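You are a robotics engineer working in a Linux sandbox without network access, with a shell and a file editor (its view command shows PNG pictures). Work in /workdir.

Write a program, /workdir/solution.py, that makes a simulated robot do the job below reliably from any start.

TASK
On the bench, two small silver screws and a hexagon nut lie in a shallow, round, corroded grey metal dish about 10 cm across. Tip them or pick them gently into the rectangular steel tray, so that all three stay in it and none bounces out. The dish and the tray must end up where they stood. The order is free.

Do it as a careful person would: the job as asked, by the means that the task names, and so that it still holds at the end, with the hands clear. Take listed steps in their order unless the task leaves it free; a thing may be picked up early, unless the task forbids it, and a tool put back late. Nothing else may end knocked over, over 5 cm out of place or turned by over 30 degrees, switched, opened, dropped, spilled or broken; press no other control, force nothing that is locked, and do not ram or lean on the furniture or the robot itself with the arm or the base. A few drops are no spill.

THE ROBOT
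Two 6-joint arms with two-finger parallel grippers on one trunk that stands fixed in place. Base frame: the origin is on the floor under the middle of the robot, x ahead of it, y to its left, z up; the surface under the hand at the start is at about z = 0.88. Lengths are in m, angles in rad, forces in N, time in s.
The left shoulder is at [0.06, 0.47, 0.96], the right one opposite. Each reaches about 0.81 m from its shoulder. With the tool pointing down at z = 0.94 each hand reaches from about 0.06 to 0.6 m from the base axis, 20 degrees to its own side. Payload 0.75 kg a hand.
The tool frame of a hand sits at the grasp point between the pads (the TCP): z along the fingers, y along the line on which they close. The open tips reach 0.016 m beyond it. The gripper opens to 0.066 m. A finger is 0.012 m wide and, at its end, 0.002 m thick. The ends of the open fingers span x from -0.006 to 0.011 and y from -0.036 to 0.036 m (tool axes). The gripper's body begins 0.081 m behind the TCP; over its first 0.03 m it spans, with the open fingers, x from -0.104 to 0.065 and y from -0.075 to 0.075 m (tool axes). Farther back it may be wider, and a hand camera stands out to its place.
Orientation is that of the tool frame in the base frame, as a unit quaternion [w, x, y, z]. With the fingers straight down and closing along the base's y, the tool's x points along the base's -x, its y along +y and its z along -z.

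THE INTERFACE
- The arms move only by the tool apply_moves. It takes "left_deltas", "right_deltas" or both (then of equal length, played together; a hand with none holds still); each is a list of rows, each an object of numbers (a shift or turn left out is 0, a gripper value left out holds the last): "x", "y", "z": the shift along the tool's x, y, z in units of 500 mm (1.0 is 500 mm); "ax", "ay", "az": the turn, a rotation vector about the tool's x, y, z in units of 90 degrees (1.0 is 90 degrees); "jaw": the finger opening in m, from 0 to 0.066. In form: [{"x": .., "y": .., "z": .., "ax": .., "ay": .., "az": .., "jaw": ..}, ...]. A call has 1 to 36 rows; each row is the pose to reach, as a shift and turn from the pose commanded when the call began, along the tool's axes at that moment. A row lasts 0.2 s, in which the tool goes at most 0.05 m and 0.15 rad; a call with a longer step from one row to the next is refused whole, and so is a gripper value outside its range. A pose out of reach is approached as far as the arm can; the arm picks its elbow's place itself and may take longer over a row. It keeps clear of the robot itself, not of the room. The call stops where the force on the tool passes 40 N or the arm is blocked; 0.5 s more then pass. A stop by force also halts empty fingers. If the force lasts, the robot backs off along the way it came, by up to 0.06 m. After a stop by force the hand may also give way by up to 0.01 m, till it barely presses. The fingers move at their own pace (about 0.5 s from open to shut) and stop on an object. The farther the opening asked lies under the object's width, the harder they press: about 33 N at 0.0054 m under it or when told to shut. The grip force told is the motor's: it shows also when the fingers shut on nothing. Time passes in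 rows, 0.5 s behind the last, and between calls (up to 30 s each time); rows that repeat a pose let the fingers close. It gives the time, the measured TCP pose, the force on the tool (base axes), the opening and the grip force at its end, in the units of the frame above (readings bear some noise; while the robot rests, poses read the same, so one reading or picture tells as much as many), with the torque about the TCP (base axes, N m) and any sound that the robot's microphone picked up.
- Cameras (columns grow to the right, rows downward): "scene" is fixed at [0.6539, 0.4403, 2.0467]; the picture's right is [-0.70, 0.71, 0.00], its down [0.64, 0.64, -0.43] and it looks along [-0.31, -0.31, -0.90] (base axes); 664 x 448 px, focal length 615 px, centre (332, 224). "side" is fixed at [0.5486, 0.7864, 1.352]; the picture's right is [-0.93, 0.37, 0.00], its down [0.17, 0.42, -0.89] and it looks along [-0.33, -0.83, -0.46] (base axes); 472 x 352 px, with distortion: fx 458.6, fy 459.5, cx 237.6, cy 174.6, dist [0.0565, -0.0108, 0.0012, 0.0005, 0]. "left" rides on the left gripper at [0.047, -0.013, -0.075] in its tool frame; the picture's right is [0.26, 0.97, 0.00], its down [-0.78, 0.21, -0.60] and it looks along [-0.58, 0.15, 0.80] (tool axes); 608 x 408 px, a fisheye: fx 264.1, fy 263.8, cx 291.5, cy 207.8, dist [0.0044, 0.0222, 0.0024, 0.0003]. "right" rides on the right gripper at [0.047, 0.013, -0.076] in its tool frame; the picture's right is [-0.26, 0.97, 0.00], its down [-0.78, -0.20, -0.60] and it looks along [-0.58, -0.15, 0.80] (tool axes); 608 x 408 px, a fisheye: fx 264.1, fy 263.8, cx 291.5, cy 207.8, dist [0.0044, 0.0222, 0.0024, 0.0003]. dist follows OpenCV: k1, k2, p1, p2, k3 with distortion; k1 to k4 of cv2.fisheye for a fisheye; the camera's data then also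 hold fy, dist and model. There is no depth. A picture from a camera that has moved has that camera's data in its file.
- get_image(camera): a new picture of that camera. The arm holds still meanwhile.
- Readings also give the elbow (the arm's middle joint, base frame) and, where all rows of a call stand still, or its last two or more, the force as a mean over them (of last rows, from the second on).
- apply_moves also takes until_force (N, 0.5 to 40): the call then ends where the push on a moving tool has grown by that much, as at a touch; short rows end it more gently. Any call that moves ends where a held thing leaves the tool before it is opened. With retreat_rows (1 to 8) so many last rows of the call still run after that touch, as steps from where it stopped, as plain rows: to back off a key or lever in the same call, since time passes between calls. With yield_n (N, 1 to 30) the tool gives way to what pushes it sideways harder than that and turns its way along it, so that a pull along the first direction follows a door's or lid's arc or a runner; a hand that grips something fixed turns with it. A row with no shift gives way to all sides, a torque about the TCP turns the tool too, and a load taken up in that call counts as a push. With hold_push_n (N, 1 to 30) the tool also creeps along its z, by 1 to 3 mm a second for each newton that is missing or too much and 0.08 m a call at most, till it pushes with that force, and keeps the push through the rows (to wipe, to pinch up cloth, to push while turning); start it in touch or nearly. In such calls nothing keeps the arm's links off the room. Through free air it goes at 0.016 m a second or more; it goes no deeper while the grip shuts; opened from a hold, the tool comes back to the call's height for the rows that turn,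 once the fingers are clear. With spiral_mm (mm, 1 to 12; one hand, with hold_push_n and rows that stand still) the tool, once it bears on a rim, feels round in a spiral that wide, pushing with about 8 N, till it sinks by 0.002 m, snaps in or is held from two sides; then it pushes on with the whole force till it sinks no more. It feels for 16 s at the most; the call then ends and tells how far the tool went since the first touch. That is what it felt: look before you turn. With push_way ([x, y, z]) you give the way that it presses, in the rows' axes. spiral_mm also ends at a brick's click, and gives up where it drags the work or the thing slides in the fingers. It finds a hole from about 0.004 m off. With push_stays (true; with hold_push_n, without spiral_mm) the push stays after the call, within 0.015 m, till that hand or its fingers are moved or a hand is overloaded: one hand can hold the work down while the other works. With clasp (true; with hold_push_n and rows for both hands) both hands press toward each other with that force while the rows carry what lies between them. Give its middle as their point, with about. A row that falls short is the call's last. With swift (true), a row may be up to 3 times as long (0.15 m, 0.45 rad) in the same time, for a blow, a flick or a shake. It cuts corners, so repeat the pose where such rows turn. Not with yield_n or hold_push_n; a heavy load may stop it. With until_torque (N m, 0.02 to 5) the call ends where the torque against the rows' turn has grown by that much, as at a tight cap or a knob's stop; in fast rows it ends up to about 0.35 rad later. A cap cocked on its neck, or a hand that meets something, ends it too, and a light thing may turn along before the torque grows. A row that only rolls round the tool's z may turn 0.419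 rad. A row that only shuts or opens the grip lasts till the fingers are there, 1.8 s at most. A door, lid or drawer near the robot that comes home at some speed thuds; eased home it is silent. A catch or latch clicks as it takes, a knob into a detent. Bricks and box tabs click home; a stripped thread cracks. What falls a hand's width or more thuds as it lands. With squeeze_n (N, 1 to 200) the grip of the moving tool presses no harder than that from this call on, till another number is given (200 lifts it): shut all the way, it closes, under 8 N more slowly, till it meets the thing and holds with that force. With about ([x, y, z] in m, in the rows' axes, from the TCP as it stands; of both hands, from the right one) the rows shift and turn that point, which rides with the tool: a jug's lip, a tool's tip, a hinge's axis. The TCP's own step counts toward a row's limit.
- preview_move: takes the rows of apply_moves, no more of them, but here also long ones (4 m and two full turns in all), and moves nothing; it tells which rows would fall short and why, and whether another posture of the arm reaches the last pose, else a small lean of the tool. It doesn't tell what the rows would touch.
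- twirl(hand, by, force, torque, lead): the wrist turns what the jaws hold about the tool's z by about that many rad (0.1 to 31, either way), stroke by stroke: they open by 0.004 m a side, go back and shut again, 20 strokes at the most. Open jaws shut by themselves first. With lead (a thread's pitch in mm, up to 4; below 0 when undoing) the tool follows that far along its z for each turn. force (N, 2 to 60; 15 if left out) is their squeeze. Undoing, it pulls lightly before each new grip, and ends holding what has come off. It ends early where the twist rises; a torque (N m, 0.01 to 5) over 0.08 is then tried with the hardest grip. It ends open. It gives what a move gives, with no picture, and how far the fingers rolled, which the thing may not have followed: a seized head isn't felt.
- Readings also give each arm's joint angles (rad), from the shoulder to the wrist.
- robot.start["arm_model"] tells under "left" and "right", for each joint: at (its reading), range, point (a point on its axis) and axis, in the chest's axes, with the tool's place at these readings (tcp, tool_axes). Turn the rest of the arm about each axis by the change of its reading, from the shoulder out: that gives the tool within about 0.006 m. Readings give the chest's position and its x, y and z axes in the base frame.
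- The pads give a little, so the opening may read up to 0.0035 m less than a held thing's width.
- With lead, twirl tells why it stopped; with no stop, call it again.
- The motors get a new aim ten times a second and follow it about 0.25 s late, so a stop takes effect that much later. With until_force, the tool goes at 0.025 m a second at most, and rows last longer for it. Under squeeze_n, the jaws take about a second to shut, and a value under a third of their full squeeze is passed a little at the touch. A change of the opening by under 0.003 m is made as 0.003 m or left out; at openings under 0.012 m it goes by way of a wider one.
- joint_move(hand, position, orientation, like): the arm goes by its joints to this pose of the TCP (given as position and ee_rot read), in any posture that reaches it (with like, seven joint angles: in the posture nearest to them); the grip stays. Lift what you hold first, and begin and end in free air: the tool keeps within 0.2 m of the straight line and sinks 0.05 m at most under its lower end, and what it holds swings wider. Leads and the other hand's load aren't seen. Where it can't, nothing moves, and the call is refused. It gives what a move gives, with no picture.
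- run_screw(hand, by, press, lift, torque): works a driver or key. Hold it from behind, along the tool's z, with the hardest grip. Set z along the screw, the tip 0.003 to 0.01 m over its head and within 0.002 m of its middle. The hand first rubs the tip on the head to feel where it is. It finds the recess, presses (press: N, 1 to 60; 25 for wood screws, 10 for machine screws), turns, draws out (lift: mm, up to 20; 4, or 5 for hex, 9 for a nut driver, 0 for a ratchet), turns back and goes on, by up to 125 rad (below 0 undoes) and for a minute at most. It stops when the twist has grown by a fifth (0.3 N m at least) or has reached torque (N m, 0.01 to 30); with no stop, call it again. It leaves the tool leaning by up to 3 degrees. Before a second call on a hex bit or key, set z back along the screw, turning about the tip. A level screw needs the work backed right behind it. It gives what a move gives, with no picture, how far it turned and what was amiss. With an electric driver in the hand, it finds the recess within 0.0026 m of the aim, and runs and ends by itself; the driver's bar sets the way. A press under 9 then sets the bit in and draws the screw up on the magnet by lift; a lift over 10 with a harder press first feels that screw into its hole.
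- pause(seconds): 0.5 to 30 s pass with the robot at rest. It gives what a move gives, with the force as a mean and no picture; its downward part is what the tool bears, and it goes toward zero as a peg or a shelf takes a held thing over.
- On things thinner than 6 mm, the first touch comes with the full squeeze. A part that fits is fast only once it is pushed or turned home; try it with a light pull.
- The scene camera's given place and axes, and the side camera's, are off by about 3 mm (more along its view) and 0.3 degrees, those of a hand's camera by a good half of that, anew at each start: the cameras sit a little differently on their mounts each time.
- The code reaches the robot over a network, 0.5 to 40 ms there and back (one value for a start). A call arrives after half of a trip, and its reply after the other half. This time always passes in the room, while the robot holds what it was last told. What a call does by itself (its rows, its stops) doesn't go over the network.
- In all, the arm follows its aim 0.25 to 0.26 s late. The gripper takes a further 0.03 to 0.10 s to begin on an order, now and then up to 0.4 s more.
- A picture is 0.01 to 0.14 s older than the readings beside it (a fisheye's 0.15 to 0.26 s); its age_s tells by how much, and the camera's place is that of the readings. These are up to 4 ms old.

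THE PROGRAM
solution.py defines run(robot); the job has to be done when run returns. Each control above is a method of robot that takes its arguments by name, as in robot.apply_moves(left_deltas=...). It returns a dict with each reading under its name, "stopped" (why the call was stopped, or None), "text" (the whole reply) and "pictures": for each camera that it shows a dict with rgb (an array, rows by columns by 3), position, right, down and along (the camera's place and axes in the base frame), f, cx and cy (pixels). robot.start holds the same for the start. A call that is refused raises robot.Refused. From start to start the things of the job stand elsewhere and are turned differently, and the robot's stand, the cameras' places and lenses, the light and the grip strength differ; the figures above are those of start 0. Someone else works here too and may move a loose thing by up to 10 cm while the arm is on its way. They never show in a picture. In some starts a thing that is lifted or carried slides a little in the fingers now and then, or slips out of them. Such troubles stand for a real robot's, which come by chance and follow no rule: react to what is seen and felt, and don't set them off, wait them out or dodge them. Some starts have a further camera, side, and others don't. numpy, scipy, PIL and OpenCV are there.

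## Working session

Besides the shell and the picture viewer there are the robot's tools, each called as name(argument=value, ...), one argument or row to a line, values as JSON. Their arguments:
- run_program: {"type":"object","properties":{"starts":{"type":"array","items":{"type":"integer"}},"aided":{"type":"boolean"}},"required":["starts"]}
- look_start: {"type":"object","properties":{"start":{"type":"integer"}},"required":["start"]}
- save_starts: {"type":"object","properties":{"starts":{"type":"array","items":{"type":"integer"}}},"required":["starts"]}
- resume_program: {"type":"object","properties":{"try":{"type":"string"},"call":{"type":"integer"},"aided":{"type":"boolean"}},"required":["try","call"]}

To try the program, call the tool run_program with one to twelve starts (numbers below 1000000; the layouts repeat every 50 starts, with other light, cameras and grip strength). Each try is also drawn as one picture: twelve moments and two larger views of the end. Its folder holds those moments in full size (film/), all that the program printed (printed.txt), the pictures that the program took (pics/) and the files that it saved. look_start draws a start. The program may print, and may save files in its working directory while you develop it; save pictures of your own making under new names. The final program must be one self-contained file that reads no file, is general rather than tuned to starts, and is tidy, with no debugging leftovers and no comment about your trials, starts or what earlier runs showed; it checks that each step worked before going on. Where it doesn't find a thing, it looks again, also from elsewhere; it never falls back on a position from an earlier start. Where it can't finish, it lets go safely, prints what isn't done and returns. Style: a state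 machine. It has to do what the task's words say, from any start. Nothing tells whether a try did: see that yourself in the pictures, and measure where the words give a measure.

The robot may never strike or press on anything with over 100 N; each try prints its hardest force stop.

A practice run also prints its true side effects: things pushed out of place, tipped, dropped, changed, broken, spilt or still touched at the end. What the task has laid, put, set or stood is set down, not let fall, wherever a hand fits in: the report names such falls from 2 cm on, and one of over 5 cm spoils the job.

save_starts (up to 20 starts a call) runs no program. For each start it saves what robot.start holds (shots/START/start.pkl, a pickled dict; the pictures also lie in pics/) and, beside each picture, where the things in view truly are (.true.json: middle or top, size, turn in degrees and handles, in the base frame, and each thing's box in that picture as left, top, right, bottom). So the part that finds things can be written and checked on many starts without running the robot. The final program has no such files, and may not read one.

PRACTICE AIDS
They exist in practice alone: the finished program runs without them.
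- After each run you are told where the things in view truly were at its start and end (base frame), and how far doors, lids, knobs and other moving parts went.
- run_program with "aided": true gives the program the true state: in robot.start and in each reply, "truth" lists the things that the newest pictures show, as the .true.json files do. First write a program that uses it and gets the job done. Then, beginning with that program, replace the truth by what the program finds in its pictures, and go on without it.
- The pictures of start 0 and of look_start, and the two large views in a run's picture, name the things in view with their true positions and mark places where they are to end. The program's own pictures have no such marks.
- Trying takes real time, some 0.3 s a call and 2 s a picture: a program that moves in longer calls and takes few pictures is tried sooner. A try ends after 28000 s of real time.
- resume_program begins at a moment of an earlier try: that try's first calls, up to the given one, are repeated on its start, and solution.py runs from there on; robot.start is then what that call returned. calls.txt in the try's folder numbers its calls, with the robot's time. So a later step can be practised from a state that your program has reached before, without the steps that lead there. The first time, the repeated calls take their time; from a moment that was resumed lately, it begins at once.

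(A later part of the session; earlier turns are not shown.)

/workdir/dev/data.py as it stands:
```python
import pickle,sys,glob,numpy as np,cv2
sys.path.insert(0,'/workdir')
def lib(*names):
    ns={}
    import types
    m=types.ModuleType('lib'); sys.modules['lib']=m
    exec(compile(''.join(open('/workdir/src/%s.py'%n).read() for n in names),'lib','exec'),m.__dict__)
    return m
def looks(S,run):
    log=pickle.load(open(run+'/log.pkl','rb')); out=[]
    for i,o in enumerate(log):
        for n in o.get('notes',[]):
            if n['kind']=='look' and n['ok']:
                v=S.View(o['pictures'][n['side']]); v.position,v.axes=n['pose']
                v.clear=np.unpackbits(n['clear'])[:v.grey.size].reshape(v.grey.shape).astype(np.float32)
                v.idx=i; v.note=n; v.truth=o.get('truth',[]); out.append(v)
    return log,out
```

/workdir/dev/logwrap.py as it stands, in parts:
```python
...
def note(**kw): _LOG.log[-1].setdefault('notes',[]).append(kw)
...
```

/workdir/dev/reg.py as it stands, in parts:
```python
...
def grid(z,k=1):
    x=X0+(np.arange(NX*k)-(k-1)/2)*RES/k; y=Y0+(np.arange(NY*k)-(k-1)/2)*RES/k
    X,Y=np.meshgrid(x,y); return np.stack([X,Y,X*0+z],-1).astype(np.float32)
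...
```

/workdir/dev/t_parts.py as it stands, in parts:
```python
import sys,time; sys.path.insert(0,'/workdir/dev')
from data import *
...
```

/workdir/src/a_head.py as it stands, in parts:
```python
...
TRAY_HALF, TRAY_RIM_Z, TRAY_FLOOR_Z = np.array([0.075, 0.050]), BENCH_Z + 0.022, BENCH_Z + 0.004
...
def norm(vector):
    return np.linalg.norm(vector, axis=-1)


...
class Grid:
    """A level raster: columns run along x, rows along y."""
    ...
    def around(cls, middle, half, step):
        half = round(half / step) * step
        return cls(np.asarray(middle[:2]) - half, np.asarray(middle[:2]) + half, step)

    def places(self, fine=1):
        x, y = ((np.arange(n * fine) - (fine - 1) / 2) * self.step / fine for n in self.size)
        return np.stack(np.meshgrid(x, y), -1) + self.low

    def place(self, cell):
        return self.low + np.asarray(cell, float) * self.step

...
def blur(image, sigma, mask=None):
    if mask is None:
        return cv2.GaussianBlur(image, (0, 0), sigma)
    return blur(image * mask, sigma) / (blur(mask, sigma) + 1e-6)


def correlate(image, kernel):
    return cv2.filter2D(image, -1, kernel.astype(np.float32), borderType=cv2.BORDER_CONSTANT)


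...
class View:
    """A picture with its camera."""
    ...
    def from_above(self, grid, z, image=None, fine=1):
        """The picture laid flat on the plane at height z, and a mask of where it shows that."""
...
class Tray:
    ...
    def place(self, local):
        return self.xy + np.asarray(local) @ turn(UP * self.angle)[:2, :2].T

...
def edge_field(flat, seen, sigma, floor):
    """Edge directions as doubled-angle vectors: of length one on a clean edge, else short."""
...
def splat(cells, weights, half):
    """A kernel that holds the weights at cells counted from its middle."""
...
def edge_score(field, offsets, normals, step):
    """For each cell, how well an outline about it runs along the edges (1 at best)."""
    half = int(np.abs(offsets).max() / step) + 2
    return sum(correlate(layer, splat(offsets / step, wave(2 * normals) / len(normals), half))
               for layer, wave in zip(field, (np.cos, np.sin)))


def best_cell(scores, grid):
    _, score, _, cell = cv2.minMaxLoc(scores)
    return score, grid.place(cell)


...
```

View /tmp/a.png

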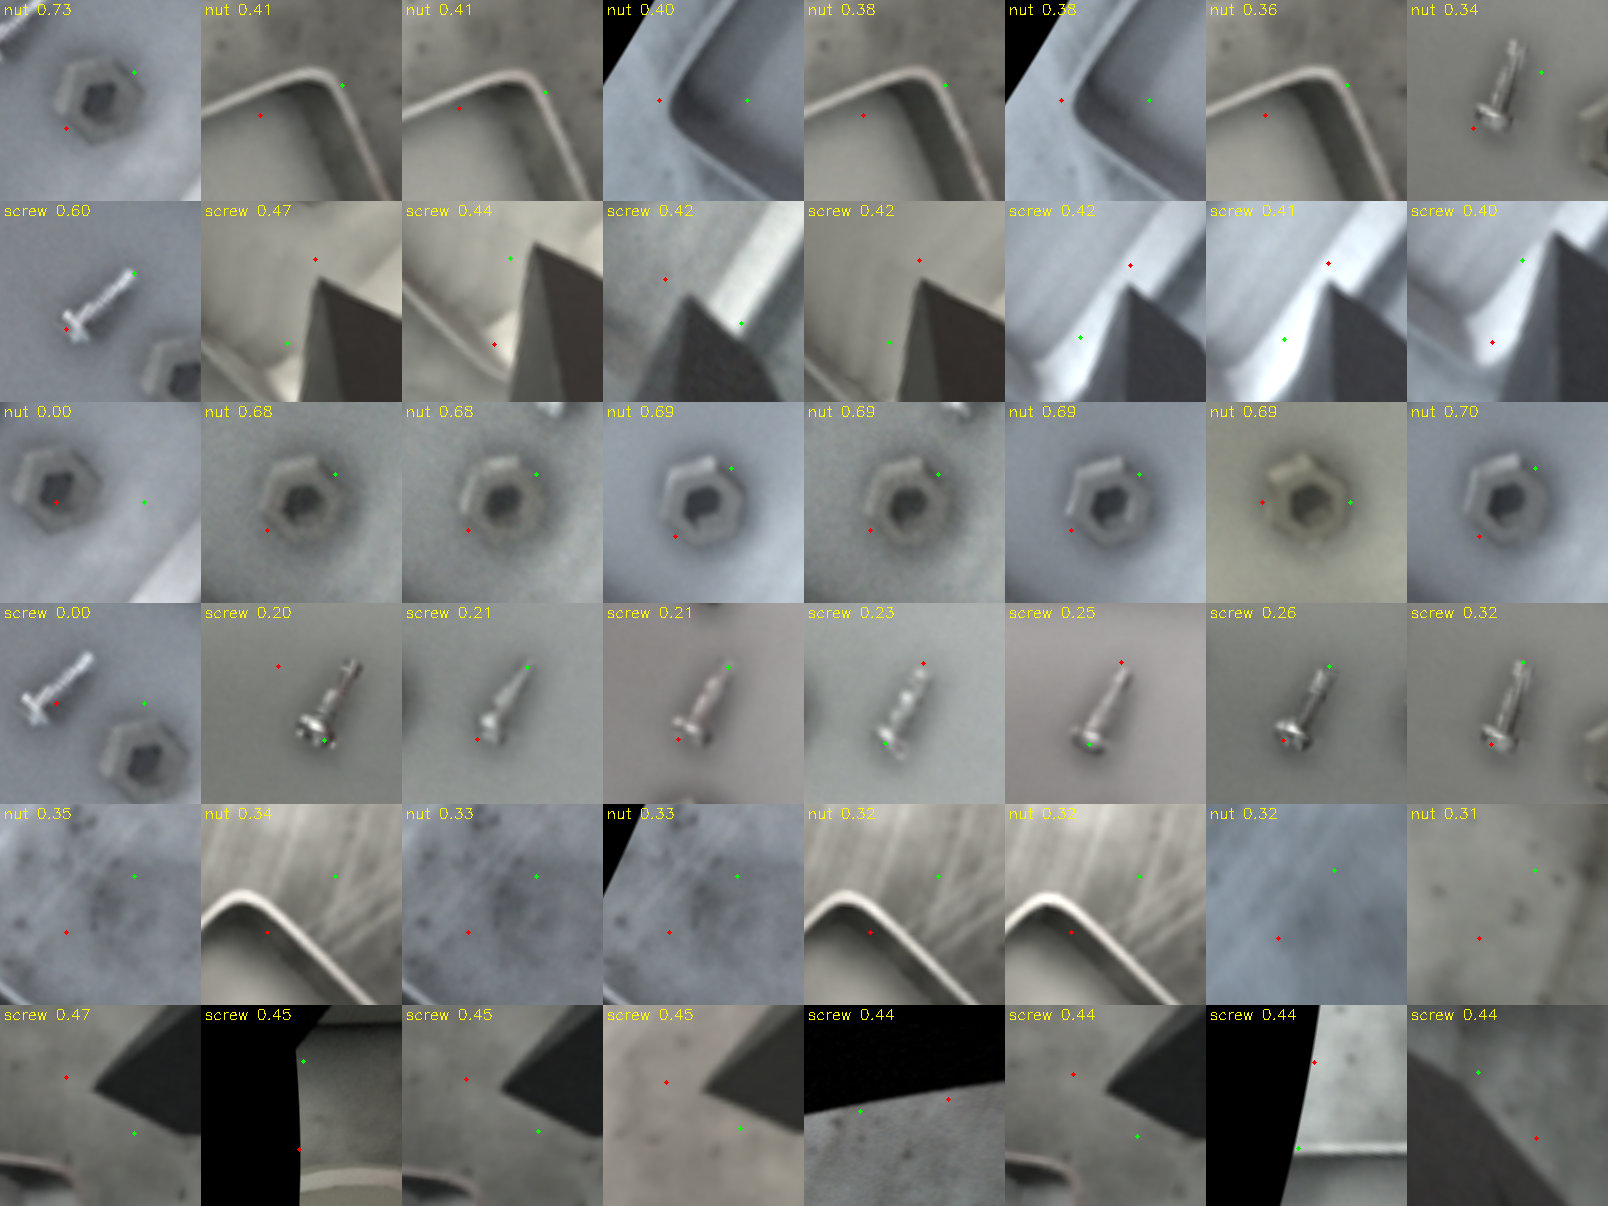

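```bash
cd /workdir && cat > /tmp/t8.py <<'EOF'
import sys,time; sys.path.insert(0,'/workdir/dev')
from data import *
S=lib('a_head')
from lib import *
def ridge_field(flat,seen,sigma,floor):
    sm=blur(flat,sigma,seen); gy,gx=np.gradient(sm); gxy,gxx=np.gradient(gx); gyy=np.gradient(gy,axis=0)
    seen=cv2.erode(seen,np.ones((5,5),np.uint8)); a,b=gyy-gxx,-2*gxy
    w=seen*(gxx+gyy<0)/np.sqrt(blur(a*a+b*b,1.5*sigma)+floor**2)
    return np.clip(a*w,-1.5,1.5),np.clip(b*w,-1.5,1.5)
def ft(view,grid,angles,share,mode):
    flat, seen = view.from_above(grid, TRAY_RIM_Z, np.log(view.grey + 8), fine=2)
    field = edge_field(flat, seen, 0.8, 0.006)
    if mode: 
        r=ridge_field(flat,seen,0.8,0.01); field=[(1-mode)*f+mode*g for f,g in zip(field,r)]
    seen=cv2.erode(seen,np.ones((3,3),np.uint8))
    long, short = TRAY_HALF - 0.001
    sides = [((x, s * short), np.pi / 2) for x in np.arange(-0.066, 0.067, 0.001) for s in (-1, 1)]
    sides += [((s * long, y), 0.0) for y in np.arange(-0.041, 0.042, 0.001) for s in (-1, 1)]
    offsets, normals = (np.array(column) for column in zip(*sides)); out=[]
    for angle in angles:
        rim = Tray(np.zeros(2), angle).place(offsets)
        vis=correlate(seen,splat(rim/grid.step,1/len(rim),int(.095/grid.step)))
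        out.append(edge_score(field, rim, normals + angle, grid.step)/np.maximum(vis,share))
    return np.array(out)
np.set_printoptions(precision=2,suppress=True,linewidth=170)
res={}
for run in sorted(glob.glob('runs/007*')):
    log,vs=looks(S,run)
    sv=View([o for o in log[1:] if 'scene' in o.get('pictures',{})][0]['pictures']['scene'])
    _,T,a=vs[0].note['raised'][1]
    tt=[t for t in log[0]['truth'] if 'tray' in t['name']][0]; a=np.radians(tt['yaw'])
    g=Grid.around(T,.1,.001); sc=ft(sv,g,[a],.8,0)[0]; T=best_cell(sc,g)[1]
    for v in vs+[sv]:
        if v is sv: kind='scene'
        elif np.linalg.norm(v.note['place'][:2]-T)>.08: continue
        else: kind='low' if v.note['width']<.03 else 'high'
        g=Grid.around(T,.19,.0015); d=norm(g.places()-T); angs=a+np.radians([-2.5,0,2.5,-7.5,7.5,20,45,90])
        for mode in (0,.5,1):
            sc=ft(v,g,angs,.25 if kind=='low' else .8,mode)
            true=(sc[:3]*(d<.0045)).max(); near=(sc*((d>.006)&(d<.02))).max(); far=sc[:3][:,(d>.02)&(d<.1)]
            loc=np.array([cv2.dilate(s,np.ones((5,5))) for s in sc[:3]]).max(0)[(d>.025)&(d<.1)]
            res.setdefault((kind,mode),[]).append([true,true-near,true-far.max(),np.percentile(loc,99),np.mean(loc>.6*true)])
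for k in sorted(res):
    a=np.array(res[k]); print(k,len(a),'true',np.percentile(a[:,0],[0,10,50]),'gap near',np.percentile(a[:,1],[0,10,50]),'gap far',np.percentile(a[:,2],[0,10,50]),'p99 moved',np.percentile(a[:,3],[50,100]),'accept share %.3f'%a[:,4].mean())
EOF
python /tmp/t8.py
```

```text
('high', 0) 48 true [0.85 0.93 0.95] gap near [-0.04  0.02  0.06] gap far [0.15 0.19 0.26] p99 moved [0.52 0.59] accept share 0.005
('high', 0.5) 48 true [0.86 0.89 0.96] gap near [0.04 0.06 0.1 ] gap far [0.18 0.21 0.27] p99 moved [0.46 0.55] accept share 0.003
('high', 1) 48 true [0.79 0.86 1.01] gap near [0.06 0.09 0.13] gap far [0.16 0.2  0.26] p99 moved [0.47 0.57] accept share 0.003
('low', 0) 35 true [0.77 0.84 0.89] gap near [-0.03  0.02  0.08] gap far [-0.1   0.01  0.12] p99 moved [0.62 0.86] accept share 0.030
('low', 0.5) 35 true [0.77 0.79 0.86] gap near [-0.05 -0.01  0.08] gap far [-0.07 -0.02  0.12] p99 moved [0.58 0.8 ] accept share 0.018
('low', 1) 35 true [0.7  0.77 0.9 ] gap near [-0.06 -0.04  0.08] gap far [-0.08 -0.07  0.1 ] p99 moved [0.6  0.82] accept share 0.022
('scene', 0) 12 true [0.91 0.92 0.95] gap near [0.04 0.05 0.09] gap far [0.11 0.13 0.23] p99 moved [0.5  0.61] accept share 0.005
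('scene', 0.5) 12 true [0.94 0.96 1.02] gap near [0.12 0.21 0.24] gap far [0.17 0.27 0.36] p99 moved [0.46 0.51] accept share 0.001
('scene', 1) 12 true [0.94 0.97 1.1 ] gap near [0.21 0.28 0.33] gap far [0.23 0.33 0.44] p99 moved [0.52 0.56] accept share 0.000
```

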